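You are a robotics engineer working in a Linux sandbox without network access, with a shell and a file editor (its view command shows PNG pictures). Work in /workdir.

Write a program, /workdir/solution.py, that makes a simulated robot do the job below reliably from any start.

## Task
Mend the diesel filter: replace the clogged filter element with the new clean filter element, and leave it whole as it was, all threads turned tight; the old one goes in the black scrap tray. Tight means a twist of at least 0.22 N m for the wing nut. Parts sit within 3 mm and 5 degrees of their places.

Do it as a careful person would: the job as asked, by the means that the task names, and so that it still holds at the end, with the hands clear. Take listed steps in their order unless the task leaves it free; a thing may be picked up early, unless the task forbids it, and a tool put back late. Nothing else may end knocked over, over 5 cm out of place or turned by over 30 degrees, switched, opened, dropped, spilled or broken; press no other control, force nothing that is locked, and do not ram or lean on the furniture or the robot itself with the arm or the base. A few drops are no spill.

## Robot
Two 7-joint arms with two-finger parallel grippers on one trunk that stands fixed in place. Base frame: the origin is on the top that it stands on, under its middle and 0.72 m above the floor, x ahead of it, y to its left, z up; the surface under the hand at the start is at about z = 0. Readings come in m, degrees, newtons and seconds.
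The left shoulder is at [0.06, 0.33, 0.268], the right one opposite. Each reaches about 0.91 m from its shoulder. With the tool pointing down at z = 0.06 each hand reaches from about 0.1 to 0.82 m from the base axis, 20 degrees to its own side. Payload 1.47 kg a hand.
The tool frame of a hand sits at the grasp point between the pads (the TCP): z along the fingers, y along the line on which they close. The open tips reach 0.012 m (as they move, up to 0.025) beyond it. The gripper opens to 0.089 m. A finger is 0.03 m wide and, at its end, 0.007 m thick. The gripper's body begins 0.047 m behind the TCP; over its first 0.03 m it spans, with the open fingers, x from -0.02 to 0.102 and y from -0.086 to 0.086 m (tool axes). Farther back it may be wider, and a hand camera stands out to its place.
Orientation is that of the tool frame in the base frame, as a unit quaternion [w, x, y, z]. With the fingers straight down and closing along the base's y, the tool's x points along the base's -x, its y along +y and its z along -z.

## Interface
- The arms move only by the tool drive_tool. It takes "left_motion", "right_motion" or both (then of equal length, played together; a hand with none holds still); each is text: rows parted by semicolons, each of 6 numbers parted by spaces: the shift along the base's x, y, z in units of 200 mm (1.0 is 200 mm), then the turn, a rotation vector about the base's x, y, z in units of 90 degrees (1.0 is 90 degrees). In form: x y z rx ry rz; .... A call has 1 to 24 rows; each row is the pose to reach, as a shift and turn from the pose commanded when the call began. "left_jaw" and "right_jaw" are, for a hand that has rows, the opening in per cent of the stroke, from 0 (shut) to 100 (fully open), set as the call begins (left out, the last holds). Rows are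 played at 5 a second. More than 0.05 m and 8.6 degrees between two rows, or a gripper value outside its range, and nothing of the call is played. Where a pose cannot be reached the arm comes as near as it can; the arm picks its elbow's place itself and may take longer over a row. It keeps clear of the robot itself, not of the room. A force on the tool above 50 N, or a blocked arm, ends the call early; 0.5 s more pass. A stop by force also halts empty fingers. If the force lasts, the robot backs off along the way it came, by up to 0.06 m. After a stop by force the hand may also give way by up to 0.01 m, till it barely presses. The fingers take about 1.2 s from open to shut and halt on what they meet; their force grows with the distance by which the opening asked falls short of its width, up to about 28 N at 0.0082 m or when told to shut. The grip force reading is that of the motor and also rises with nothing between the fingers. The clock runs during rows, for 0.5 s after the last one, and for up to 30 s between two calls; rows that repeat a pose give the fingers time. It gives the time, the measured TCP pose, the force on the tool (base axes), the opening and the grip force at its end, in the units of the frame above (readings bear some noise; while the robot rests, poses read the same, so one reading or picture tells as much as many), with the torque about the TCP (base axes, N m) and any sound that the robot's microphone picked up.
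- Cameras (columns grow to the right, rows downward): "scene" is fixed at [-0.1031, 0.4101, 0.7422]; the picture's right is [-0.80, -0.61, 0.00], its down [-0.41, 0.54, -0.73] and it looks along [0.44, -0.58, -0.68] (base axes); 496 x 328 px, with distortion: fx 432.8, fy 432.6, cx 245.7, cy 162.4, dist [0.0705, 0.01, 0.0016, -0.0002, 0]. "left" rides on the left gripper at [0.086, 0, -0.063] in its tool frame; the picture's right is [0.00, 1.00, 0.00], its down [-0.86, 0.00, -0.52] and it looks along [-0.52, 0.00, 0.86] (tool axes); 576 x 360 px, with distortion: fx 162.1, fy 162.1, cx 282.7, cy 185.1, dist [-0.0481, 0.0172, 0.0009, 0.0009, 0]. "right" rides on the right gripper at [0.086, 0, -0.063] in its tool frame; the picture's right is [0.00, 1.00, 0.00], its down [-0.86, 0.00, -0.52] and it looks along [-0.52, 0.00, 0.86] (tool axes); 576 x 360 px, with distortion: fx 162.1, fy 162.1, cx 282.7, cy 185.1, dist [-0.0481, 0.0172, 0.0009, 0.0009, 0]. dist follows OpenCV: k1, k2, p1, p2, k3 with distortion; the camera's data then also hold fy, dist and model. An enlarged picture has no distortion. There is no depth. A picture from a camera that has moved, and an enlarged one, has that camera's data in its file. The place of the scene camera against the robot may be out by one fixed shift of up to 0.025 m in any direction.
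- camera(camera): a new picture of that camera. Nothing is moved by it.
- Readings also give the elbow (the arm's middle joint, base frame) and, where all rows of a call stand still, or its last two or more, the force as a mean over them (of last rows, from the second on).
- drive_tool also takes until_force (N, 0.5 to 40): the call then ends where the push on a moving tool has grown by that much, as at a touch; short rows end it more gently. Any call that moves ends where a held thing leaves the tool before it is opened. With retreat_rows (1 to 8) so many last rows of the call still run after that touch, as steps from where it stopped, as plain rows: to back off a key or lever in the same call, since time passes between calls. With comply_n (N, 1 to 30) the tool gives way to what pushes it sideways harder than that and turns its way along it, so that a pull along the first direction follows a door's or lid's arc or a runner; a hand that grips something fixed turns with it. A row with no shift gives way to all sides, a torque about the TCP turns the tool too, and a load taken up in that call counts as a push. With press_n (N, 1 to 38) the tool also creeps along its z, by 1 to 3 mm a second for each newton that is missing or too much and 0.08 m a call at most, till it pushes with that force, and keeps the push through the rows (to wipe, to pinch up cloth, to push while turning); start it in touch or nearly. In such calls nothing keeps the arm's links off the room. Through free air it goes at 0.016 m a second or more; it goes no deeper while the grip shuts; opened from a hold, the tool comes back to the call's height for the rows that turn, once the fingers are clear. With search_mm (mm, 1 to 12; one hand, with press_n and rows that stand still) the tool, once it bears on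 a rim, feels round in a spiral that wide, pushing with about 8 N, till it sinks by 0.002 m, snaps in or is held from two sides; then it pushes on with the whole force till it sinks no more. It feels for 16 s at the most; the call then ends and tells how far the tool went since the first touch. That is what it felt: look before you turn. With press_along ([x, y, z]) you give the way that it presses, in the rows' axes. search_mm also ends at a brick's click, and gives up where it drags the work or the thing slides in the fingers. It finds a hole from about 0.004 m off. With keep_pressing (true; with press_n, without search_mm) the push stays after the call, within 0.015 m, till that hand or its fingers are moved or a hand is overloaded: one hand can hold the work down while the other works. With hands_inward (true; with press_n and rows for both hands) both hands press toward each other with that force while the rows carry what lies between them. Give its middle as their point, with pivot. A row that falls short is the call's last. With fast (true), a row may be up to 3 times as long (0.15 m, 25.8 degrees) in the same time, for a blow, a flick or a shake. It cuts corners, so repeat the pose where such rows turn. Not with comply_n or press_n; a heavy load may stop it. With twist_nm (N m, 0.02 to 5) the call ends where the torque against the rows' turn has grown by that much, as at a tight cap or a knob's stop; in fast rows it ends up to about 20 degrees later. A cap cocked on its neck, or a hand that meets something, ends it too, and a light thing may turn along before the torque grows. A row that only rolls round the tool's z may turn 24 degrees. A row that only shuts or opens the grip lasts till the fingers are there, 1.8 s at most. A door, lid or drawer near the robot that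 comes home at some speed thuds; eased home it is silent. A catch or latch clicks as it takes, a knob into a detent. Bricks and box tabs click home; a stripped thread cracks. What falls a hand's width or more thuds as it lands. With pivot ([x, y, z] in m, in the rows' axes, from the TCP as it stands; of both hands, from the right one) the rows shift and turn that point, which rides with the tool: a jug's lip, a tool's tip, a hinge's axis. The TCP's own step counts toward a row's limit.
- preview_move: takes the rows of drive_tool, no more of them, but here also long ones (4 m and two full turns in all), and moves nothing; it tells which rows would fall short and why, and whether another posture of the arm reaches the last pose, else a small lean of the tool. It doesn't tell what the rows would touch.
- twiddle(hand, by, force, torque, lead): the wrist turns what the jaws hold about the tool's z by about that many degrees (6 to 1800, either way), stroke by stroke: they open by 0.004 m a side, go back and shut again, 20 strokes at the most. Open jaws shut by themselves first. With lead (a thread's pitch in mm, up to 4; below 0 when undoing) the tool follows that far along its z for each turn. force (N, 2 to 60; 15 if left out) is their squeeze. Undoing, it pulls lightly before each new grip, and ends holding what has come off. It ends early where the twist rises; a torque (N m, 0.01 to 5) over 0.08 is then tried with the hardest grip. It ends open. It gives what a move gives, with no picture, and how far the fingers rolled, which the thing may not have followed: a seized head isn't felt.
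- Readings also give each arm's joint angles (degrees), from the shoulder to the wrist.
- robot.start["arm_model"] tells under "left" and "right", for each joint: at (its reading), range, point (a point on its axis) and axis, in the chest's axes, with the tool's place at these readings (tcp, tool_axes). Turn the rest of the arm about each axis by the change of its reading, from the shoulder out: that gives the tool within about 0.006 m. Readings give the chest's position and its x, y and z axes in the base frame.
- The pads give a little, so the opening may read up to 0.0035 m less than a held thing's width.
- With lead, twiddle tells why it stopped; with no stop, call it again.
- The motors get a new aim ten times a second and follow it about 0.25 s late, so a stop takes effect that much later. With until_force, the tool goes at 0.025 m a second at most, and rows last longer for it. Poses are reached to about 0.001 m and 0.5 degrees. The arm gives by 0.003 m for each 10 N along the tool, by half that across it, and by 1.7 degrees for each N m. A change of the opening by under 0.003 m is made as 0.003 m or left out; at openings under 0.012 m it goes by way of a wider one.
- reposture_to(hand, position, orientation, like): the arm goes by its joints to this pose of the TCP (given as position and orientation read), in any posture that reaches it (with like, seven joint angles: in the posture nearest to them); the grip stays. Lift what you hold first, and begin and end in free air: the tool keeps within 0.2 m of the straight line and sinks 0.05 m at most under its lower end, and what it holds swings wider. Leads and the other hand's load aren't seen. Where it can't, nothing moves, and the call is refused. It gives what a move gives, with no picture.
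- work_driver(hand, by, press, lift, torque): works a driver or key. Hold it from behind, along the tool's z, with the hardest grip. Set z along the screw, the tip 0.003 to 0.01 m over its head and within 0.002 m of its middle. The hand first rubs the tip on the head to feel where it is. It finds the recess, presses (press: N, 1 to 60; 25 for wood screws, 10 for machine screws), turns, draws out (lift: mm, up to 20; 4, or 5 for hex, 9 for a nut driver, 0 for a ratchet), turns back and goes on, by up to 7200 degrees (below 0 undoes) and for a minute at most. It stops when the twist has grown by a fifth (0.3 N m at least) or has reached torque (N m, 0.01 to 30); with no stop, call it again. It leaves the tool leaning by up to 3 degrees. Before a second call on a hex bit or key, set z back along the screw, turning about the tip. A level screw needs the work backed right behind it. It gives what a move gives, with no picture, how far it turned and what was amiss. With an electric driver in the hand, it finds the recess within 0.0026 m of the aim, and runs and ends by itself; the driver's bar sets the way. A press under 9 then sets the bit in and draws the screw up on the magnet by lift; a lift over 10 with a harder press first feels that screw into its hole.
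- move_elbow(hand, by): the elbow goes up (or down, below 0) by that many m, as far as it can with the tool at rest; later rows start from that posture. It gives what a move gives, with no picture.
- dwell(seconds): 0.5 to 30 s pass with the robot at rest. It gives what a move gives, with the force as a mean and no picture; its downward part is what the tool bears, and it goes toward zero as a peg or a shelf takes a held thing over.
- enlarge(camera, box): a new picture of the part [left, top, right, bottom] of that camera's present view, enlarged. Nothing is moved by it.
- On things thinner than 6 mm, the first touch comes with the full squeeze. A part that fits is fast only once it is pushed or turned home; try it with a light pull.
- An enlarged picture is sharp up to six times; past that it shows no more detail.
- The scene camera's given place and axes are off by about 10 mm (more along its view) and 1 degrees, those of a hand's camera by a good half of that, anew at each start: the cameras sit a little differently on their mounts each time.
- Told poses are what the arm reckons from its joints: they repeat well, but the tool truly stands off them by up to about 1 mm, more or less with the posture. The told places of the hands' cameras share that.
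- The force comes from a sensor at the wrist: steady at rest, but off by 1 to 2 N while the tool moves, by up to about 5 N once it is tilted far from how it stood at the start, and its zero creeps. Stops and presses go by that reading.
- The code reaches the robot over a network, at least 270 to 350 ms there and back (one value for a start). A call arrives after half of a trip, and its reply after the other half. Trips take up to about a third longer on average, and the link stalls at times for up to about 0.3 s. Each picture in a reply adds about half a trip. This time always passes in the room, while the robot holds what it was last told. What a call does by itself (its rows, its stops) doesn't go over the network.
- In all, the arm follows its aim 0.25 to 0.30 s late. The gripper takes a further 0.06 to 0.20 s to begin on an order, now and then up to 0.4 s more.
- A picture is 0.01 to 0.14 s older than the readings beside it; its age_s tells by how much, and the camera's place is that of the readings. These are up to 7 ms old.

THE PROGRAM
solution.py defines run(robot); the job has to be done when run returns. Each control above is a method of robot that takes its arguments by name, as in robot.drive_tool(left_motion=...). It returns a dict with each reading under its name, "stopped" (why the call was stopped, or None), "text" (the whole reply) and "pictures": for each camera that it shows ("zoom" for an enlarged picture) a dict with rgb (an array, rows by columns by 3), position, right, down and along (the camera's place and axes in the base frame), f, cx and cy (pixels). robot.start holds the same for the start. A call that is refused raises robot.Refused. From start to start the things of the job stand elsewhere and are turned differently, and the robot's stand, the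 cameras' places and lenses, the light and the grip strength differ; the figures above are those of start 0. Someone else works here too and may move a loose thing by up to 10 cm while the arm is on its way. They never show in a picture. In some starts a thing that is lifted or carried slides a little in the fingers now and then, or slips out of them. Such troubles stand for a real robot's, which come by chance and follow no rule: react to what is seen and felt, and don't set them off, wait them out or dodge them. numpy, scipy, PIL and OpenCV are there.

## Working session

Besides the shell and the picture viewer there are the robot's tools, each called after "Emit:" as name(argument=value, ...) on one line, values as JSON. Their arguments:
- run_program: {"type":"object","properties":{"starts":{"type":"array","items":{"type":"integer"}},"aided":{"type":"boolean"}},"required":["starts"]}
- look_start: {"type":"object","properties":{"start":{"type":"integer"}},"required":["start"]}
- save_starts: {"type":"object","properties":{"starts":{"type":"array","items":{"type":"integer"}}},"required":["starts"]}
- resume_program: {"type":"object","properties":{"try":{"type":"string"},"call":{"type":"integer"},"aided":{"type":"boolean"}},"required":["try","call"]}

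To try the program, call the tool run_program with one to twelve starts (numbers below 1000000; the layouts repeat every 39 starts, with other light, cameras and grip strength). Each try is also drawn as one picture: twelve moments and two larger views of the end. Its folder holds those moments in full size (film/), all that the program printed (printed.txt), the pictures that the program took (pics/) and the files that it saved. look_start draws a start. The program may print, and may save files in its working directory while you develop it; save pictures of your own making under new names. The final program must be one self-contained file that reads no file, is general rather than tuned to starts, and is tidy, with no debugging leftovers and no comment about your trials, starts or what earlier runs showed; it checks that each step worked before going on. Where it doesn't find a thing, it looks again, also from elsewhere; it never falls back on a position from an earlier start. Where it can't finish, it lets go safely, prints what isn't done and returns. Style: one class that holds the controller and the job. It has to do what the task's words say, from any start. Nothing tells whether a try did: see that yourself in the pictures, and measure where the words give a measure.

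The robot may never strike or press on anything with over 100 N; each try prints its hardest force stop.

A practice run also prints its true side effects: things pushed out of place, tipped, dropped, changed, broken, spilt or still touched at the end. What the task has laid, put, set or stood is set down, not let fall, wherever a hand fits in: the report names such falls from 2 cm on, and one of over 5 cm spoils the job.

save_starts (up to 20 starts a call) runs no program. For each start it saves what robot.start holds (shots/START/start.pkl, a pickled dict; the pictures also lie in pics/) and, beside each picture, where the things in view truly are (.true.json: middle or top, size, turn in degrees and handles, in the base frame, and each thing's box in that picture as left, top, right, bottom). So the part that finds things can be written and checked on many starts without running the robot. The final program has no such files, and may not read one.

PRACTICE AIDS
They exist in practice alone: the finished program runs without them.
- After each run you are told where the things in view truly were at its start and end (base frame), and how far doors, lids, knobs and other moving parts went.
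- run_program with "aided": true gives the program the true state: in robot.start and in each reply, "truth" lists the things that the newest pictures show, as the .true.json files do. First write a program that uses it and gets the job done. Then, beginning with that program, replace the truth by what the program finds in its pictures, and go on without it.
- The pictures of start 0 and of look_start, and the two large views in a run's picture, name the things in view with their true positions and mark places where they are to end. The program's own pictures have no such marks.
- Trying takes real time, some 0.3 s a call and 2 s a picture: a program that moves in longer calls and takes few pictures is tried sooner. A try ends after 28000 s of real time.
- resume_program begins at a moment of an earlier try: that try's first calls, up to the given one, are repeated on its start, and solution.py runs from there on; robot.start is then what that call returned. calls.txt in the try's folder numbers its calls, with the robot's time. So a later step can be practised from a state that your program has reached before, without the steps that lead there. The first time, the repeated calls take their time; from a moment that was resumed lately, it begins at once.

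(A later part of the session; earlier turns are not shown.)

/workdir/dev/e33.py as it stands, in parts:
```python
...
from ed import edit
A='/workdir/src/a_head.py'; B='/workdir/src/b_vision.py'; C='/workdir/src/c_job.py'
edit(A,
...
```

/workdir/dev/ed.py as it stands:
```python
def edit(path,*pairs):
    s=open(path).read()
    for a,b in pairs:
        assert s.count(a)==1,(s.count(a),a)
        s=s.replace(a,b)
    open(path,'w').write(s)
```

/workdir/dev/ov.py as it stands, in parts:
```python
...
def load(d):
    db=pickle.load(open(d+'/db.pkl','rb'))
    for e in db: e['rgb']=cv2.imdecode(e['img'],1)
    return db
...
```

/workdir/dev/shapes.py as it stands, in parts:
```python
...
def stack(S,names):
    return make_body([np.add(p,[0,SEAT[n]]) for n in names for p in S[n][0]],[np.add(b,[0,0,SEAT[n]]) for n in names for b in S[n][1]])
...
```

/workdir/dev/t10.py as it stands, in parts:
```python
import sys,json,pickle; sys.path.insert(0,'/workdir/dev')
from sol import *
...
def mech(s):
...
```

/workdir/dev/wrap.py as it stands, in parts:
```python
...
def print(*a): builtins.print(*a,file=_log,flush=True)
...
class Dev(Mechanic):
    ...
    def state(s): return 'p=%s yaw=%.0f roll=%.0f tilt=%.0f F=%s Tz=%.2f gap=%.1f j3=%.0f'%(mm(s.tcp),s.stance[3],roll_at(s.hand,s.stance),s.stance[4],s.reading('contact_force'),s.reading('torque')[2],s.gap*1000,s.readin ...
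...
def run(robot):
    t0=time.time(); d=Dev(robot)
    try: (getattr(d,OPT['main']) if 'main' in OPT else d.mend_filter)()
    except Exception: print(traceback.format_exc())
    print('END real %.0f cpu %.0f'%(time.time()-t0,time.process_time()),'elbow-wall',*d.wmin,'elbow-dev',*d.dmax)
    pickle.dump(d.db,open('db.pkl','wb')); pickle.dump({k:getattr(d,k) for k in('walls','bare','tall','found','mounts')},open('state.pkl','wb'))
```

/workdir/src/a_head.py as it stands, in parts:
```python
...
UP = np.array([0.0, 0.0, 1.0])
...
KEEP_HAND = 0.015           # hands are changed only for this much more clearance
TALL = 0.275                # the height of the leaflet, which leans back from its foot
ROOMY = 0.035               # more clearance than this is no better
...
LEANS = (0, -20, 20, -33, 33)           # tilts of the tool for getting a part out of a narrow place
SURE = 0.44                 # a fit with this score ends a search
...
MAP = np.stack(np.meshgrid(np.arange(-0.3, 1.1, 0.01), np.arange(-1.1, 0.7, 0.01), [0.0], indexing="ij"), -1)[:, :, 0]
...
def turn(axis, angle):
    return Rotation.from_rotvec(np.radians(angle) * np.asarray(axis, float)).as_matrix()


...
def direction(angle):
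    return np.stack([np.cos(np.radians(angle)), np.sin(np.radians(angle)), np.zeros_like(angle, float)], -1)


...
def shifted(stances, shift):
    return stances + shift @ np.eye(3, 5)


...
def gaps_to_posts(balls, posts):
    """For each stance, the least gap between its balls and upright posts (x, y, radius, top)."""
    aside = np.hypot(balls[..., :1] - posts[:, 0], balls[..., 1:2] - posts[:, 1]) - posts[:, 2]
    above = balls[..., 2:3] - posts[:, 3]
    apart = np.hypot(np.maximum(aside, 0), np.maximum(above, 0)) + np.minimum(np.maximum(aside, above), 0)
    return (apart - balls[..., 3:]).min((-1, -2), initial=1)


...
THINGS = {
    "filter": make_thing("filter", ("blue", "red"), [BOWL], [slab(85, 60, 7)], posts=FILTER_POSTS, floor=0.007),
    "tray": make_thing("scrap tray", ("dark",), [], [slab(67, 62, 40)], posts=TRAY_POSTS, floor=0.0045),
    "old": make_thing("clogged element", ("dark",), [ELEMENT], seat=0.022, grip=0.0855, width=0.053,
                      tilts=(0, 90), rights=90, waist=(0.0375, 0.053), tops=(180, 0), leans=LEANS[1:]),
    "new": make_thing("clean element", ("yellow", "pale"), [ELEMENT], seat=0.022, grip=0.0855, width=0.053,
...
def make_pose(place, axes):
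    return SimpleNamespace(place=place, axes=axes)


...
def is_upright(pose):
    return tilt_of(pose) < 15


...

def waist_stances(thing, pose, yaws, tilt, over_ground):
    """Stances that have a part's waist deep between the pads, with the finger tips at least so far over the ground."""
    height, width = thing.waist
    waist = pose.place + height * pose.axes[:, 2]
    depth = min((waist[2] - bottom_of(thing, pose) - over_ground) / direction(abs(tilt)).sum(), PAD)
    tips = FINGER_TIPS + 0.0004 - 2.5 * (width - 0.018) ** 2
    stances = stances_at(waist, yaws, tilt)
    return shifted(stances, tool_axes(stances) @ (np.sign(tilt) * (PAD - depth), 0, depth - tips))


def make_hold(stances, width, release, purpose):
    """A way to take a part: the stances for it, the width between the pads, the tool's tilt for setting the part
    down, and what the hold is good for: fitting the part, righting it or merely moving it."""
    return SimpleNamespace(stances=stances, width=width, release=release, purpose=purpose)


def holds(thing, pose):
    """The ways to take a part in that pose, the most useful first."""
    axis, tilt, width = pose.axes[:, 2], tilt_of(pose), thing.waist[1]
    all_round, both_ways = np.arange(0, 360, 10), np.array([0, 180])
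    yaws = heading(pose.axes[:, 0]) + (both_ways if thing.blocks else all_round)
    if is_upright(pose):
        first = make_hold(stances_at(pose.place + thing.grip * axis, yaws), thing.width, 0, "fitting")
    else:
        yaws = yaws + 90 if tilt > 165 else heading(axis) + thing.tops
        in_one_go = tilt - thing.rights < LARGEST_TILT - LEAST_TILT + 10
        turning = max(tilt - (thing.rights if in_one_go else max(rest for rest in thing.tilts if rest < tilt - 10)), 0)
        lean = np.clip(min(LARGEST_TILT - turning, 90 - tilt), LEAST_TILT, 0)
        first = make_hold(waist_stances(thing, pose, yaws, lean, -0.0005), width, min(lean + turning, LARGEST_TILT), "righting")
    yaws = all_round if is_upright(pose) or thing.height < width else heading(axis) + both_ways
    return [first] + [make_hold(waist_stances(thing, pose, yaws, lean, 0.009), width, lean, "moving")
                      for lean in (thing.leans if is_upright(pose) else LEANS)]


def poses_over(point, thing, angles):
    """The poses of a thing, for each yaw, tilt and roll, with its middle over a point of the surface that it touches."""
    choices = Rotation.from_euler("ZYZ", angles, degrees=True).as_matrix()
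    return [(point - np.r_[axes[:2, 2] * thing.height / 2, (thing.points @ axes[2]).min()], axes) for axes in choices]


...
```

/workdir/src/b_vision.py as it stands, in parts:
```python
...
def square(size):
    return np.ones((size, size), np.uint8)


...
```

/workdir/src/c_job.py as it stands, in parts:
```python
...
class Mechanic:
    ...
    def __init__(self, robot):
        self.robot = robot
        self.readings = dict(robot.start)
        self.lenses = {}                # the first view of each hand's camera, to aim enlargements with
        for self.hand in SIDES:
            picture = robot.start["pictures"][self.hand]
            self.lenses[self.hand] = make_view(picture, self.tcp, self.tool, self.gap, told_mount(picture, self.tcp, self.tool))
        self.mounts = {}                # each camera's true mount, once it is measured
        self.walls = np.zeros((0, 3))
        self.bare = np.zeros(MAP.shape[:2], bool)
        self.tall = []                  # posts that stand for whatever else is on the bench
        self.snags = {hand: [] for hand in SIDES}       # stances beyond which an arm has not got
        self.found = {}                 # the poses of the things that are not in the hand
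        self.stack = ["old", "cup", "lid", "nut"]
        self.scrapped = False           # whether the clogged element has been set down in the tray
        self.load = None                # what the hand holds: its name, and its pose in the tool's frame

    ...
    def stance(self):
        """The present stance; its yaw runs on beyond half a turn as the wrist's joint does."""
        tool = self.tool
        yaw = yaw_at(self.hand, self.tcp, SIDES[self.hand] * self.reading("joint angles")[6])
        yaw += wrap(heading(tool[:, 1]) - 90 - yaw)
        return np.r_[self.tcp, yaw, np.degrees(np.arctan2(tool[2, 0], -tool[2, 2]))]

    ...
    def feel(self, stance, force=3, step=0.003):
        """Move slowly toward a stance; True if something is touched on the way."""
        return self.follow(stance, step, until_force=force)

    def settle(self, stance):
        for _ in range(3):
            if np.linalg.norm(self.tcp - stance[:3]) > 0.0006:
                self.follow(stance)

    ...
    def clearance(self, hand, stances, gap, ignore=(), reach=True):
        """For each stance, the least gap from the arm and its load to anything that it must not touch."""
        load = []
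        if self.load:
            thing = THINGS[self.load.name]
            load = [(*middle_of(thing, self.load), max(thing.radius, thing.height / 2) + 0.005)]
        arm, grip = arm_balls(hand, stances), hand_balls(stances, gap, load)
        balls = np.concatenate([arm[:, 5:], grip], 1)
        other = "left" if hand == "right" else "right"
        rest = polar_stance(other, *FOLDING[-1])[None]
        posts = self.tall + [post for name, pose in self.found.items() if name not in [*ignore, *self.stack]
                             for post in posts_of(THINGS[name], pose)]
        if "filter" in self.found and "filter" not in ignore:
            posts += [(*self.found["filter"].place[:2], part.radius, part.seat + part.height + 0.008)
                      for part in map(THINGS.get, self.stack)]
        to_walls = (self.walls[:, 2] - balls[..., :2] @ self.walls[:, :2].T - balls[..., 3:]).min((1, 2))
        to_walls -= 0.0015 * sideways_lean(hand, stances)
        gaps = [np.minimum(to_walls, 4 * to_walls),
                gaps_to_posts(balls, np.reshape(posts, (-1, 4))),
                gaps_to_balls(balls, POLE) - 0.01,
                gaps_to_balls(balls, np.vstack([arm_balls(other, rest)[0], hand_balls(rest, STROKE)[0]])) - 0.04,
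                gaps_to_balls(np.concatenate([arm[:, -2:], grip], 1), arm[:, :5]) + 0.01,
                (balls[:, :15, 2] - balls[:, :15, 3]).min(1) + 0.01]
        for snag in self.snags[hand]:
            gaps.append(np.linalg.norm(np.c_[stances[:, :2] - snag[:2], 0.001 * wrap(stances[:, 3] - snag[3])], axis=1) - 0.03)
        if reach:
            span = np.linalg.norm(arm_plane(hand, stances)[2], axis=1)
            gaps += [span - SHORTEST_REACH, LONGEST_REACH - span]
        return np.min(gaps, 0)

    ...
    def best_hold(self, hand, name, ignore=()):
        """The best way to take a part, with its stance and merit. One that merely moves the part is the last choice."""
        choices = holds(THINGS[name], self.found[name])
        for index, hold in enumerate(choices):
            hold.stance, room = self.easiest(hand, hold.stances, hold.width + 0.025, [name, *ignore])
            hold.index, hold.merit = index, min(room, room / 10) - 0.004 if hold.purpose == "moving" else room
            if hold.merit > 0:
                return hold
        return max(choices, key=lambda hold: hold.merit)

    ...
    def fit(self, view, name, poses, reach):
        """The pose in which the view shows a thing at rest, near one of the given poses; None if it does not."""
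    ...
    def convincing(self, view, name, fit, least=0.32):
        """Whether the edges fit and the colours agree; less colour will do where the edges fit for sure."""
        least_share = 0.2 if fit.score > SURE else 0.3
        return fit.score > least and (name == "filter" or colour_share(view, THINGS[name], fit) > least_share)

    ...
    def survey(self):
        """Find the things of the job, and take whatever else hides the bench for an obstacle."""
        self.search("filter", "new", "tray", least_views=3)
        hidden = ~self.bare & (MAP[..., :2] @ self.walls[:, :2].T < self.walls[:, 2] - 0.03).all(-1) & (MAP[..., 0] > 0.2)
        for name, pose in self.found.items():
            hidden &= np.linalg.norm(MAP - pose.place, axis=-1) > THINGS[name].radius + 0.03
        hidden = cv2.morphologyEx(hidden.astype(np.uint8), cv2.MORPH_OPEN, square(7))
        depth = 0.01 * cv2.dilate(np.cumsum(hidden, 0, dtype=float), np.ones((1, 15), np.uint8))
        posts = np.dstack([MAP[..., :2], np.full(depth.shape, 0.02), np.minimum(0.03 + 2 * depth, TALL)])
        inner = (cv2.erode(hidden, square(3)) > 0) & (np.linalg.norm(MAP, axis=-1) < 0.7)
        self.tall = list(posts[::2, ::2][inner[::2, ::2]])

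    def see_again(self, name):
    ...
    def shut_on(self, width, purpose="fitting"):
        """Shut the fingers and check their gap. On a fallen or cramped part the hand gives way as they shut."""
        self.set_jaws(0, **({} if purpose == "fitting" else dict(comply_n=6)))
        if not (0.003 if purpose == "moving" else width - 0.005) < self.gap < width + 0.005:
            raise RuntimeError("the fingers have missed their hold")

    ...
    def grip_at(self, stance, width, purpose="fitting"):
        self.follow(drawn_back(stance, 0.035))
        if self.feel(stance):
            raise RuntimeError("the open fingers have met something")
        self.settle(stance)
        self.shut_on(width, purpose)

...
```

```bash
cd /workdir && cat > /tmp/e.py <<'EOF'
import sys; sys.path.insert(0,'/workdir/dev')
from ed import edit
edit('/workdir/src/c_job.py',
('''        depth = 0.01 * cv2.dilate(np.cumsum(hidden, 0, dtype=float), np.ones((1, 15), np.uint8))
        posts = np.dstack([MAP[..., :2], np.full(depth.shape, 0.02), np.minimum(0.03 + 2 * depth, TALL)])
        inner = (cv2.erode(hidden, square(3)) > 0) & (np.linalg.norm(MAP, axis=-1) < 0.7)
        self.tall = list(posts[::2, ::2][inner[::2, ::2]])
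''','''        inner = (cv2.erode(hidden, square(3)) > 0) & (np.linalg.norm(MAP, axis=-1) < 0.7)
        self.leaflet = leaflet_posts(MAP[::2, ::2][inner[::2, ::2]])
'''),
('''take whatever else hides the bench for an obstacle."""''','''take whatever else hides the bench for the leaflet."""'''),
('''        self.tall = []                  # posts that stand for whatever else is on the bench''','''        self.leaflet = []               # posts that stand for the leaflet'''),
('''posts = self.tall + [''','''posts = self.leaflet + ['''),
('''less colour will do where the edges fit for sure."""
        least_share = 0.2 if fit.score > SURE else 0.3''','''less colour will do for a sure fit of an upright thing."""
        least_share = 0.2 if fit.score > SURE and is_upright(fit) else 0.3'''),
('''            hold.index, hold.merit = index, min(room, room / 10) - 0.004 if hold.purpose == "moving" else room
''','''            hold.index, hold.merit = index, min(room, room / 10) - hold.cost if hold.cost else room
'''),
('''        if self.feel(stance):
            raise RuntimeError("the open fingers have met something")
        self.settle(stance)
        self.shut_on(width, purpose)''','''        if not self.feel(stance):
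            self.settle(stance)
        elif purpose != "moving" or np.linalg.norm(self.tcp - stance[:3]) > 0.013:
            raise RuntimeError("the open fingers have met something")
        self.shut_on(width, purpose)'''))
edit('/workdir/src/a_head.py',
('''def make_hold(stances, width, release, purpose):
    """A way to take a part: the stances for it, the width between the pads, the tool's tilt for setting the part
    down, and what the hold is good for: fitting the part, righting it or merely moving it."""
    return SimpleNamespace(stances=stances, width=width, release=release, purpose=purpose)
''','''def make_hold(stances, width, release, purpose, cost=0):
    """A way to take a part: the stances for it, the width between the pads, the tool's tilt for setting the part
    down, what the hold is good for (fitting the part, righting it or merely moving it) and what counts against it."""
    return SimpleNamespace(stances=stances, width=width, release=release, purpose=purpose, cost=cost)
'''),
('''    return [first] + [make_hold(waist_stances(thing, pose, yaws, lean, 0.009), width, lean, "moving")
                      for lean in (thing.leans if is_upright(pose) else LEANS)]
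''','''    return [first] + [make_hold(shifted(waist_stances(thing, pose, yaws, lean, 0.009), aside * direction(yaws)),
                                width, lean, "moving", 0.004 + 0.3 * abs(aside))
                      for lean in (thing.leans if is_upright(pose) else LEANS) for aside in (0, -0.011, 0.011)]
'''),
('''def waist_stances(''','''def leaflet_posts(points):
    """Posts over the points that the leaflet covers. They rise from its foot, the straight front edge of the points."""
    depths = points @ direction(np.arange(-30, 31)).T
    depths -= depths.min(0, initial=1)
    depth = depths[:, np.sum(depths < 0.04, 0).argmax()]
    return [(x, y, 0.02, top) for (x, y, _), top in zip(points, np.minimum(0.04 + 2 * depth, LEAFLET_TOP))]


def waist_stances('''),
('''TALL = 0.275                # the height of the leaflet, which leans back from its foot''','''LEAFLET_TOP = 0.275'''))
EOF
python3 /tmp/e.py; sed -i "s/'walls','bare','tall'/'walls','bare','leaflet'/" dev/wrap.py; python3 dev/build.py final; cat > /tmp/a.py <<'EOF'
import sys,glob,json,time; sys.path.insert(0,'/workdir/dev')
from t10 import *
for d in sorted(glob.glob('/workdir/runs/02[07]_*')):
    st=pickle.load(open(d+'/state.pkl','rb')); s=int(d.split('start')[1])%39
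    m,th=mech(s)
    if 'leaflet' not in th: continue
    L=th['leaflet']; A=turn(UP,L['yaw']+90)
    posts=np.array(leaflet_posts(np.array([(x,y,0) for x,y,_,_ in st['tall']]).reshape(-1,3)))
    # true panel points
    u,v=np.meshgrid(np.linspace(0,1,12),np.linspace(-0.21,0.21,15)); P=np.stack([-0.0965+0.134*u,v,0.265*u],-1).reshape(-1,3)@A.T+np.r_[L['centre'][:2],0]
    P=P[np.hypot(P[:,0],P[:,1])<0.68]
    g=gaps_to_posts(np.c_[P,0*P[:,0]][:,None],posts)
    print(d[14:],len(posts),'panel outside model by mm: max %.0f, median %.0f'%(g.max()*1000,np.median(g)*1000),P[g.argmax()])
    if '42' in d:
        m.leaflet=[tuple(p) for p in posts]; m.walls=st['walls']; m.found={k:st['found'][k] for k in('filter','tray','old')}
        m.found['nut']=make_pose(*poses_over(np.array([0.528,-0.043,0]),THINGS['nut'],[(0,61,90)])[0]); t=time.time()
        h=m.best_hold('right','nut'); print('   ',h.purpose,h.stance,h.merit,h.cost,time.time()-t)
EOF
python3 /tmp/a.py
```

```text
020_start1 200 panel outside model by mm: max 93, median -10 [0.346 0.114 0.265]
020_start12 232 panel outside model by mm: max 34, median -9 [ 0.569 -0.274  0.   ]
020_start14 203 panel outside model by mm: max 27, median -6 [ 0.504 -0.244  0.   ]Traceback (most recent call last):
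  File "/tmp/a.py", line 12, in <module>
    g=gaps_to_posts(np.c_[P,0*P[:,0]][:,None],posts)
  File "/workdir/dev/sol.py", line 195, in gaps_to_posts
    aside = np.hypot(balls[..., :1] - posts[:, 0], balls[..., 1:2] - posts[:, 1]) - posts[:, 2]
                                      ~~~~~^^^^^^
IndexError: too many indices for array: array is 1-dimensional, but 2 were indexed
```

```bash
cd /workdir && ls . dev src runs | head -150 && wc -l src/*.py && cat src/a_head.py
```

```text
.:
dev
pics
runs
shots
solution.py
src
src_v0
src_v1
src_v2
src_v3
src_v4
start0

dev:
aided.py
build.py
bundle.out
bundle.py
db.py
e1.py
e2.py
e3.py
e30.py
e31.py
e32.py
e33.py
e4.py
e5.py
e6.py
e7.py
ed.py
f.sh
h_drop.py
h_elbow.py
h_jam.py
h_layout.py
h_lost.py
h_ready.py
h_tips.py
last.sh
layouts.py
lib.py
m.png
mont.py
o
o.txt
ortho.py
ov.py
s.png
scenes0.png
scenes12.png
scenes24.png
scenes36.png
shapes.py
sol.py
sum.sh
t1.py
t10.py
t11.py
t12.py
t13.py
t14.py
t15.py
t16.py
t17.py
t18.py
t19.py
t2.py
t20.py
t21.py
t3.py
t4.py
t5.py
t6.py
t7.py
t8.py
t9.py
v.py
wrap.py

runs:
003_start6
004_start0
005_start0
006_start0
007_start0
008_start0
009_start0
010_start2
011_start2
012_start14
012_start2
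013_start1
013_start13
013_start14
013_start3
013_start30
013_start32
013_start4
013_start5
013_start7
013_start9
014_start14
015_start0
015_start9
016_start0
016_start14
016_start2
016_start23
016_start30
016_start9
017_start23
018_start9
019_start1
019_start12
019_start14
019_start18
019_start2
019_start22
019_start23
019_start24
019_start26
019_start27
019_start33
019_start9
020_start1
020_start12
020_start14
020_start18
020_start2
020_start22
020_start23
020_start24
020_start26
020_start27
020_start33
020_start9
021_start14
021_start18
021_start20
021_start24
021_start26
021_start27
021_start29
021_start32
021_start34
021_start35
021_start38
021_start8
  420 src/a_head.py
  273 src/b_vision.py
  821 src/c_job.py
 1514 total
"""Replace the clogged element of the diesel filter.

The filter is a stack on a centre stud: element, brass clamp cup, lid, wing nut. The robot unscrews the nut, lays
nut, lid and cup on the bench, sets the old element in the scrap tray, threads the new element, cup, lid and nut
back on, and tightens the nut against the wrist's torque sensor. Things are found by their colours and measured by
fitting the edges of their shapes to enlarged hand camera pictures. Lengths are in m and angles in degrees.
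"""
from itertools import product
from types import SimpleNamespace

import cv2
import numpy as np
from scipy.optimize import least_squares
from scipy.spatial import ConvexHull
from scipy.spatial.transform import Rotation

UP = np.array([0.0, 0.0, 1.0])

# The robot.
SHOULDERS = {"right": np.array([0.06, -0.33, 0.268]), "left": np.array([0.06, 0.33, 0.268])}
SIDES = {"right": 1, "left": -1}
UPPER_ARM, FOREARM, WRIST_OFFSET, HAND_LENGTH = 0.2977, 0.3511, 0.076, 0.2468
SHORTEST_REACH, LONGEST_REACH = 0.135, 0.633    # shoulder to wrist
LARGEST_ROLL = 150
ROW_UNITS = np.array([0.2] * 3 + [90] * 3)
STROKE = 0.0888             # the gripper's full opening
FINGER_TIPS = 0.025         # how far the finger tips reach beyond the TCP at most
PAD = 0.015                 # half the width of a finger
POLE = np.array([(0, 0, 0.03, 0.055), (0.035, 0, 0.1, 0.032), (-0.02, 0, 0.1, 0.035), (-0.09, 0, 0.1, 0.035),
                 (-0.12, 0, 0.79, 0.07)] + [(0.02 - 0.21 * z, 0, z, 0.025) for z in np.arange(0.14, 0.76, 0.035)])
FOLDING = [(0.3, 30, 0.42), (0.2, 65, 0.63), (0.2, 160, 0.63)]    # radius, bearing, height: from ready to at rest

# The job.
STUD_TOP = 0.152
THREAD_START = 0.1425       # where the nut's base rests before the thread takes it
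PITCH = 0.00125
TIGHT = 0.4                 # N m, well over the 0.22 that is asked
FIRM = 0.3                  # N m, enough where further turning adds no more
CRUISE = 0.18               # whatever hangs lowest from the hand travels at this height
KEEP_HAND = 0.015           # hands are changed only for this much more clearance
LEAFLET_TOP = 0.275
ROOMY = 0.035               # more clearance than this is no better
LEAST_TILT, LARGEST_TILT = -33, 60      # beyond these the camera or the wrist would meet the bench
LEANS = (0, -20, 20, -33, 33)           # tilts of the tool for getting a part out of a narrow place
SURE = 0.44                 # a fit with this score ends a search
NUT_GAP = 0.058             # the open fingers pass the wings
TRIES = 8
STAND_OFF = 0.045           # a laden hand stays back by this much to see past its load
LOOKOUTS = np.array([(0.30, -0.12, 0.42), (0.27, 0.10, 0.42), (0.34, -0.32, 0.42), (0.22, -0.02, 0.45),
                     (0.44, -0.20, 0.42), (0.26, 0.24, 0.42)])
CALIBRATION = [(0, 0, 0.3, 0), (0.03, 0.07, 0.22, 0), (0, 0, 0.205, 90), (0, 0, 0.205, 0), (0.03, -0.05, 0.205, -45),
               (0, 0, 0.205, -90)]      # views of the filter: back from it, aside, height, roll
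FUMBLING = [np.zeros(3)] + [radius * np.array([np.cos(k * 2.4), np.sin(k * 2.4), 0])
                            for k, radius in enumerate(np.linspace(0.001, 0.002, 5))]    # offsets to try on the stud
MAP = np.stack(np.meshgrid(np.arange(-0.3, 1.1, 0.01), np.arange(-1.1, 0.7, 0.01), [0.0], indexing="ij"), -1)[:, :, 0]
SECTION_CELL = 0.00025


# ---------------------------------------------------------------- geometry

def unit(vectors):
    return vectors / (np.linalg.norm(vectors, axis=-1, keepdims=True) + 1e-12)


def wrap(angle):
    return (angle + 180) % 360 - 180


def turn(axis, angle):
    return Rotation.from_rotvec(np.radians(angle) * np.asarray(axis, float)).as_matrix()


def heading(vector):
    return np.degrees(np.arctan2(vector[..., 1], vector[..., 0]))


def direction(angle):
    return np.stack([np.cos(np.radians(angle)), np.sin(np.radians(angle)), np.zeros_like(angle, float)], -1)


def spread_out(points, distance, count):
    """The first so many of the points, leaving out those within that distance of an earlier one."""
    kept = []
    for point in points:
        if len(kept) < count and all(np.linalg.norm(point - other) > distance for other in kept):
            kept.append(point)
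    return kept


def stances_at(places, yaws, tilt=0):
    """A stance is a pose of the tool: x, y, z, yaw and tilt. These are all that join the places with the yaws."""
    return np.array([[*place, yaw, tilt] for place in np.atleast_2d(places) for yaw in yaws], float)


def tool_axes(stances):
    """Fingers down, turned by the yaw, then tilted about the closing line (above 0: the camera goes up)."""
    return Rotation.from_euler("ZY", stances[..., 3:] + (0, 180), degrees=True).as_matrix()


def shifted(stances, shift):
    return stances + shift @ np.eye(3, 5)


def drawn_back(stances, distance):
    return shifted(stances, -distance * tool_axes(stances)[..., 2])


def roll_at(hand, stances):
    """The roll of the wrist; it is 0 where the camera stands on the side away from the shoulder."""
    return wrap(heading(stances[..., :3] - SHOULDERS[hand]) - 180 - stances[..., 3])


def yaw_at(hand, place, roll):
    return heading(place - SHOULDERS[hand]) - 180 - roll


def polar_stance(hand, radius, bearing, height):
    """A stance given from the shoulder, its bearing counted toward the other arm, with no roll."""
    bearing *= SIDES[hand]
    return np.r_[(SHOULDERS[hand] + radius * direction(bearing))[:2], height, bearing - 180, 0]


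def arm_plane(hand, stances):
    """The arm's bearing, and its elbow and wrist (out, up) in the upright plane through the shoulder."""
    along = tool_axes(stances)[..., 2]
    flange = stances[..., :3] - HAND_LENGTH * along - SHOULDERS[hand]
    out = direction(heading(flange))
    wrist = flange - WRIST_OFFSET * unit(np.cross(np.cross(out, UP), along))
    wrist = np.stack([np.sum(wrist * out, -1), wrist[..., 2]], -1)
    span = np.linalg.norm(wrist, axis=-1)
    cosine = (UPPER_ARM ** 2 + span ** 2 - FOREARM ** 2) / (2 * UPPER_ARM * span)
    lean = np.arctan2(wrist[..., 0], wrist[..., 1]) - np.arccos(np.clip(cosine, -1, 1))
    return heading(flange), UPPER_ARM * np.stack([np.sin(lean), np.cos(lean)], -1), wrist


def upright_joints(hand, stances):
    """The joint angles with the whole arm in one upright plane; a sideways lean of the tool is left out."""
    bearing, elbow, wrist = arm_plane(hand, stances)
    shoulder = heading(elbow[..., ::-1]) - 10.2
    forearm = heading((wrist - elbow)[..., ::-1]) + 12.8
    roll = roll_at(hand, stances)
    bend = 180 - forearm - stances[..., 4] * np.cos(np.radians(roll))
    return wrap(np.stack([SIDES[hand] * bearing, shoulder, 0 * roll, forearm - shoulder, 0 * roll, bend, SIDES[hand] * roll], -1))


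def points_outward(hand, stances):
    """Whether the fingers point straight away from the shoulder. The arm gets there by its joints, as on the way the
    hand lines up with the forearm."""
    return (stances[..., 4] > 10) & (abs(roll_at(hand, stances)) < 4)


def sideways_lean(hand, stances):
    """How far the tool leans out of the arm's plane, which makes the elbow swing aside."""
    return abs(stances[:, 4] * np.sin(np.radians(roll_at(hand, stances))))


def strains_wrist(hand, stances):
    """Whether the wrist would roll too far, or the forearm turn too far about itself for a sideways lean."""
    twisted = (sideways_lean(hand, stances) > 1.7 * upright_joints(hand, stances)[:, 5]) & (abs(stances[:, 4]) > 10)
    return (abs(roll_at(hand, stances)) > LARGEST_ROLL) | (twisted & ~points_outward(hand, stances))


def arm_balls(hand, stances):
    """Balls (x, y, z, radius) that cover the arm, for each stance: the first five stay near the shoulder."""
    bearing, elbow, wrist = arm_plane(hand, stances)
    out, aside = direction(bearing), direction(bearing - 90 * SIDES[hand])
    origin = 0 * elbow
    forearm = wrist - elbow
    joints = [(origin - (0, 0.21), 0, 0.06), (origin - (0, 0.11), 0, 0.05), (origin, 0, 0.06), (origin, -0.085, 0.052),
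              (0.3 * elbow, -0.06, 0.05), (0.65 * elbow, 0, 0.06), (elbow, 0, 0.052), (elbow, 0.075, 0.05),
              (elbow + 0.4 * forearm, 0.01, 0.06), (elbow + 0.75 * forearm, 0.055, 0.045), (wrist, 0.075, 0.04),
              (wrist, 0, 0.045)]
    return np.stack([np.c_[SHOULDERS[hand] + at[:, :1] * out + at[:, 1:] * UP + offset * aside, np.full(len(at), radius)]
                     for at, offset, radius in joints], 1)


def hand_balls(stances, gap, load=()):
    """Balls that cover the gripper, its camera and its load, for each stance: the first eight are clear of the tips."""
    finger = [(0, 0.02, -0.11, 0.042), (0, 0.045 + gap / 4, -0.055, 0.022), (0, gap / 2 + 0.012, -0.018, 0.018),
              (-0.007, gap / 2 + 0.003, 0.014, 0.01), (0.007, gap / 2 + 0.003, 0.014, 0.01)]
    balls = np.array([(0.086, 0, -0.066, 0.02), (0.06, 0, -0.11, 0.016), (0, 0, -0.18, 0.047), (0, 0, -0.25, 0.047),
                      *[(x, side * y, z, radius) for x, y, z, radius in finger for side in (-1, 1)], *load])
    centres = stances[:, None, :3] + np.einsum("nij,bj->nbi", tool_axes(stances), balls[:, :3])
    return np.dstack([centres, np.broadcast_to(balls[:, 3], centres.shape[:2])])


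def gaps_to_balls(balls, others):
    """For each stance, the least gap between its balls and the others."""
    apart = np.linalg.norm(balls[..., :, None, :3] - others[..., None, :, :3], axis=-1)
    return (apart - balls[..., :, None, 3] - others[..., None, :, 3]).min((-1, -2))


def gaps_to_posts(balls, posts):
    """For each stance, the least gap between its balls and upright posts (x, y, radius, top)."""
    aside = np.hypot(balls[..., :1] - posts[:, 0], balls[..., 1:2] - posts[:, 1]) - posts[:, 2]
    above = balls[..., 2:3] - posts[:, 3]
    apart = np.hypot(np.maximum(aside, 0), np.maximum(above, 0)) + np.minimum(np.maximum(aside, above), 0)
    return (apart - balls[..., 3:]).min((-1, -2), initial=1)


def within_reach(hand, stances):
    """The stances, drawn in toward the shoulder where the arm could not stretch so far."""
    bearing, _, wrist = arm_plane(hand, stances)
    excess = wrist[:, 0] - np.sqrt(np.maximum(LONGEST_REACH ** 2 - wrist[:, 1] ** 2, 0))
    return np.c_[stances[:, :3] - np.maximum(excess, 0)[:, None] * direction(bearing), stances[:, 3:]]


def route(hand, start, goal, height, swing):
    """Legs of stances: up, across and down. Across runs straight (swing 0) or round the shoulder (swing 1), and
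    comes in several legs where the wrist rolls far."""
    ends = np.array([start, goal])
    outs = ends[:, :3] - SHOULDERS[hand]
    radius, bearing = np.linspace(*np.c_[np.hypot(outs[:, 0], outs[:, 1]), heading(outs)], 20).T
    across = np.linspace(start, goal, 20)
    across[:, :3] += swing * (SHOULDERS[hand] + radius[:, None] * direction(bearing) - across[:, :3])
    across[:, 2] = height
    pieces = np.array_split(across, 1 + int(abs(roll_at(hand, goal) - roll_at(hand, start)) / 80))
    return [within_reach(hand, leg) for leg in (np.linspace(start, across[0], 8), *pieces, np.linspace(across[-1], goal, 8))]


def spaced(stances, step):
    """Stances along a way, no more than a step and 7.5 degrees apart; the first is left out."""
    stances = np.c_[stances[:, :3], np.unwrap(stances[:, 3], period=360), stances[:, 4]]
    moves = np.diff(stances, axis=0)
    sizes = np.maximum(np.linalg.norm(moves[:, :3], axis=1) / step, np.linalg.norm(moves[:, 3:], axis=1) / 7.5)
    progress = np.r_[0, np.cumsum(sizes)]
    marks = np.linspace(0, progress[-1], int(progress[-1]) + 2)[1:]
    return np.stack([np.interp(marks, progress, column) for column in stances.T], 1)


# ---------------------------------------------------------------- shapes

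def make_body(profiles, blocks):
    """The edges of a body made of turned profiles (r, z; counter-clockwise) and convex blocks, given in mm."""
    edges, walls, planes = [], [], []
    section = np.zeros((680, 200), np.uint8)
    for profile in profiles:
        line = np.array(profile, float) / 1000
        cv2.fillPoly(section, [np.rint(line / SECTION_CELL).astype(np.int32)], 1)
        sides = np.roll(line, -1, 0) - line
        normals = unit(sides)[:, ::-1] * (1, -1)
        for i, (r, z) in enumerate(line):
            if r > 0:
                out = direction(np.linspace(0, 360, 24 + int(r * 1500), endpoint=False))
                faces = [out * nr + UP * nz for nr, nz in normals[[i - 1, i]]]
                edges.append(np.stack([out * r + UP * z, np.cross(UP, out), *faces], 1))
            if r + abs(sides[i, 0]) > 0 and abs(normals[i, 0]) > 0.1:
                count = int(np.linalg.norm(sides[i]) * 500) + 1
                walls += [[*(line[i] + sides[i] * (k + 0.5) / count), *normals[i]] for k in range(count)]
    for block in blocks:
        hull = ConvexHull(np.array(block, float) / 1000)
        planes.append(np.unique(hull.equations.round(6), axis=0))
        for face, others in enumerate(hull.neighbors):
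            for k, other in enumerate(others):
                n1, n2 = hull.equations[[face, other], :3]
                if face < other and n1 @ n2 < 0.999:
                    a, b = hull.points[np.delete(hull.simplices[face], k)]
                    count = int(np.sqrt(np.linalg.norm(b - a) * 4500)) + 1
                    edges.append([[a + (b - a) * (i + 0.5) / count, unit(b - a), n1, n2] for i in range(count)])
    return SimpleNamespace(edges=np.concatenate(edges), walls=np.reshape(walls, (-1, 4)), planes=planes,
                           section=cv2.erode(section, np.ones((3, 3), np.uint8)))


def make_thing(label, colours, profiles=(), blocks=(), tilts=(0,), posts=(), **facts):
    body = make_body(profiles, blocks)
    points = body.edges[:, 0]
    return SimpleNamespace(label=label, colours=colours, profiles=profiles, blocks=blocks, body=body, points=points,
                           tilts=tilts, posts=posts,
                           radius=np.hypot(points[:, 0], points[:, 1]).max(), height=points[:, 2].max(), **facts)


def slab(half_length, half_width, height):
    return [(x * half_length, y * half_width, z) for x in (-1, 1) for y in (-1, 1) for z in (0, height)]


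BOWL = [(0, 8), (8, 8), (33, 20), (38.6, 51.5), (38.6, 53.5), (32, 53.5), (32, 22), (4, 22), (4, 150.7), (3, 152), (0, 152)]
ELEMENT = [(5.1, 0), (27, 0), (27, 3), (26.3, 3), (26.3, 71), (27, 71), (27, 75), (5.1, 75)]
CUP = [(5, 0), (20, 0), (20, 4), (12, 4), (12, 16), (5, 16)]
LID = [(4.4, 0), (31, 0), (31, 8), (39, 8), (39, 10.5), (34.5, 10.5), (34.5, 58), (34, 65), (29, 72), (15.2, 74),
       (15.2, 89), (4.4, 89)]
HUB = [(4.4, 0), (9, 0), (9, 12), (4.4, 12)]
WING = [(4.6, 12), (15.5, 23), (21, 22.6), (22.7, 14.4), (8.5, 0.2)]
FILTER_POSTS = [(0, 0, 0.104, 0), (0, 0, 0.04, 0.054), (0, 0, 0.006, STUD_TOP),
                *[(x, 0, 0.013, 0.045) for x in (-0.08, -0.055, 0.055, 0.08)],
                *[(0.023 * x, 0.022 * y, 0.018, 0.007) for x in range(-3, 4) for y in range(-2, 3)]]
TRAY_POSTS = [(0, 0, 0.096, 0), *[(0.0114 * x, 0.0106 * y, 0.004, 0.04) for x in range(-6, 7) for y in range(-6, 7)
                                  if 6 in (abs(x), abs(y))]]

# seat: the height of a part's base on the stud; grip: the TCP over that base; width: the gap between the pads;
# tilts: those at which it can come to rest; rights: a tilt from which it falls back upright; waist: where on its axis
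# it is taken when it has fallen over, and its width there; tops: the ends that may come up, as yaws of the tool from
# that axis; leans: tilts of the tool for taking it where it stands in a narrow place.
THINGS = {
    "filter": make_thing("filter", ("blue", "red"), [BOWL], [slab(85, 60, 7)], posts=FILTER_POSTS, floor=0.007),
    "tray": make_thing("scrap tray", ("dark",), [], [slab(67, 62, 40)], posts=TRAY_POSTS, floor=0.0045),
    "old": make_thing("clogged element", ("dark",), [ELEMENT], seat=0.022, grip=0.0855, width=0.053,
                      tilts=(0, 90), rights=90, waist=(0.0375, 0.053), tops=(180, 0), leans=LEANS[1:]),
    "new": make_thing("clean element", ("yellow", "pale"), [ELEMENT], seat=0.022, grip=0.0855, width=0.053,
                      tilts=(0, 90), rights=10, waist=(0.0375, 0.053), tops=(180, 0), leans=LEANS[1:]),
    "cup": make_thing("clamp cup", ("yellow",), [CUP], seat=0.097, grip=0.030, width=0.0235,
                      tilts=(0, 123, 180), rights=40, waist=(0.002, 0.04), tops=(180,), leans=LEANS),
    "lid": make_thing("lid", ("red",), [LID], seat=0.046, grip=0.0995, width=0.029,
                      tilts=(0, 93, 134), rights=10, waist=(0.04, 0.069), tops=(180,), leans=()),
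    "nut": make_thing("wing nut", ("grey",), [HUB], [[(side * x, y, z) for x, z in WING for y in (-1.9, 1.9)] for side in (-1, 1)],
                      seat=0.135, grip=0.0265, width=0.0175, tilts=(0, 90, 123, 180), rights=30, waist=(0.0144, 0.045), tops=(180,), leans=LEANS),
}
PARTS = ("nut", "cup", "lid", "new", "old")
# Where a part does not stand out by its colour: on which thing, and at which points of it.
HIDING_PLACES = {"old": ("tray", np.array([(0, 0, 0.03)])),
                 "nut": ("filter", np.array([(x, y, 0.018) for x in (-0.045, 0.045) for y in (-0.04, 0.04)]))}


def filter_body(stack):
    """The bowl with the given parts seated on its stud; the nut is left out, as it turns."""
    parts = [THINGS[name] for name in stack if name != "nut"]
    seated = [np.add(profile, (0, 1000 * part.seat)) for part in parts for profile in part.profiles]
    return make_body([BOWL] + seated, THINGS["filter"].blocks)


def make_pose(place, axes):
    return SimpleNamespace(place=place, axes=axes)


def middle_of(thing, pose):
    return pose.place + pose.axes[:, 2] * thing.height / 2


def points_of(thing, pose):
    return thing.points @ pose.axes.T + pose.place


def bottom_of(thing, pose):
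    return points_of(thing, pose)[:, 2].min()


def tilt_of(pose):
    return np.degrees(np.arccos(np.clip(pose.axes[2, 2], -1, 1)))


def is_upright(pose):
    return tilt_of(pose) < 15


def posts_of(thing, pose):
    """Upright posts (x, y, radius, top) that cover a thing; the first spans all of its footprint."""
    if thing.posts:
        return [(*(pose.place + pose.axes @ (x, y, 0))[:2], radius, top) for x, y, radius, top in thing.posts]
    middle, points = middle_of(thing, pose)[:2], points_of(thing, pose)
    return [(*middle, np.linalg.norm(points[:, :2] - middle, axis=1).max(), points[:, 2].max())]


def leaflet_posts(points):
    """Posts over the points that the leaflet covers. They rise from its foot, the straight front edge of the points."""
    depths = points @ direction(np.arange(-30, 31)).T
    depths -= depths.min(0, initial=1)
    depth = depths[:, np.sum(depths < 0.04, 0).argmax()]
    return [(x, y, 0.02, top) for (x, y, _), top in zip(points, np.minimum(0.04 + 2 * depth, LEAFLET_TOP))]


def waist_stances(thing, pose, yaws, tilt, over_ground):
    """Stances that have a part's waist deep between the pads, with the finger tips at least so far over the ground."""
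    height, width = thing.waist
    waist = pose.place + height * pose.axes[:, 2]
    depth = min((waist[2] - bottom_of(thing, pose) - over_ground) / direction(abs(tilt)).sum(), PAD)
    tips = FINGER_TIPS + 0.0004 - 2.5 * (width - 0.018) ** 2
    stances = stances_at(waist, yaws, tilt)
    return shifted(stances, tool_axes(stances) @ (np.sign(tilt) * (PAD - depth), 0, depth - tips))


def make_hold(stances, width, release, purpose, cost=0):
    """A way to take a part: the stances for it, the width between the pads, the tool's tilt for setting the part
    down, what the hold is good for (fitting the part, righting it or merely moving it) and what counts against it."""
    return SimpleNamespace(stances=stances, width=width, release=release, purpose=purpose, cost=cost)


def holds(thing, pose):
    """The ways to take a part in that pose, the most useful first."""
    axis, tilt, width = pose.axes[:, 2], tilt_of(pose), thing.waist[1]
    all_round, both_ways = np.arange(0, 360, 10), np.array([0, 180])
    yaws = heading(pose.axes[:, 0]) + (both_ways if thing.blocks else all_round)
    if is_upright(pose):
        first = make_hold(stances_at(pose.place + thing.grip * axis, yaws), thing.width, 0, "fitting")
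    else:
        yaws = yaws + 90 if tilt > 165 else heading(axis) + thing.tops
        in_one_go = tilt - thing.rights < LARGEST_TILT - LEAST_TILT + 10
        turning = max(tilt - (thing.rights if in_one_go else max(rest for rest in thing.tilts if rest < tilt - 10)), 0)
        lean = np.clip(min(LARGEST_TILT - turning, 90 - tilt), LEAST_TILT, 0)
        first = make_hold(waist_stances(thing, pose, yaws, lean, -0.0005), width, min(lean + turning, LARGEST_TILT), "righting")
    yaws = all_round if is_upright(pose) or thing.height < width else heading(axis) + both_ways
    return [first] + [make_hold(shifted(waist_stances(thing, pose, yaws, lean, 0.009), aside * direction(yaws)),
                                width, lean, "moving", 0.004 + 0.3 * abs(aside))
                      for lean in (thing.leans if is_upright(pose) else LEANS) for aside in (0, -0.011, 0.011)]


def poses_over(point, thing, angles):
    """The poses of a thing, for each yaw, tilt and roll, with its middle over a point of the surface that it touches."""
    choices = Rotation.from_euler("ZYZ", angles, degrees=True).as_matrix()
    return [(point - np.r_[axes[:2, 2] * thing.height / 2, (thing.points @ axes[2]).min()], axes) for axes in choices]


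def resting_angles(thing, tilt):
    """The ways in which a thing can rest by itself at that tilt."""
    if tilt % 180 == 0:
        return [(yaw, tilt, 0) for yaw in (range(0, 180, 6) if thing.blocks else (0,))]
    rolls = (72, 90, 108) if thing.blocks and tilt == 90 else (90,)
    return [(yaw, tilt, roll) for yaw in range(0, 360, 15) for roll in rolls]


def leaning_angles(thing):
    """The ways in which a thing can lean against another, in coarse steps."""
    step, rolls = (24, np.arange(0, 180, 22.5)) if thing.blocks else (12, (0,))
    return [(yaw, tilt, roll) for tilt in range(18, 170, step) for roll in rolls
            for yaw in np.linspace(0, 360, int(360 / step * np.sin(np.radians(tilt))) + 1, endpoint=False)]


def lies_over(point, thing, pose):
    """Whether a point is over the footprint of the tray or of the filter's plate."""
    return np.all(abs((point - pose.place) @ pose.axes)[:2] < np.max(thing.blocks[0], 0)[:2] / 1000)
```

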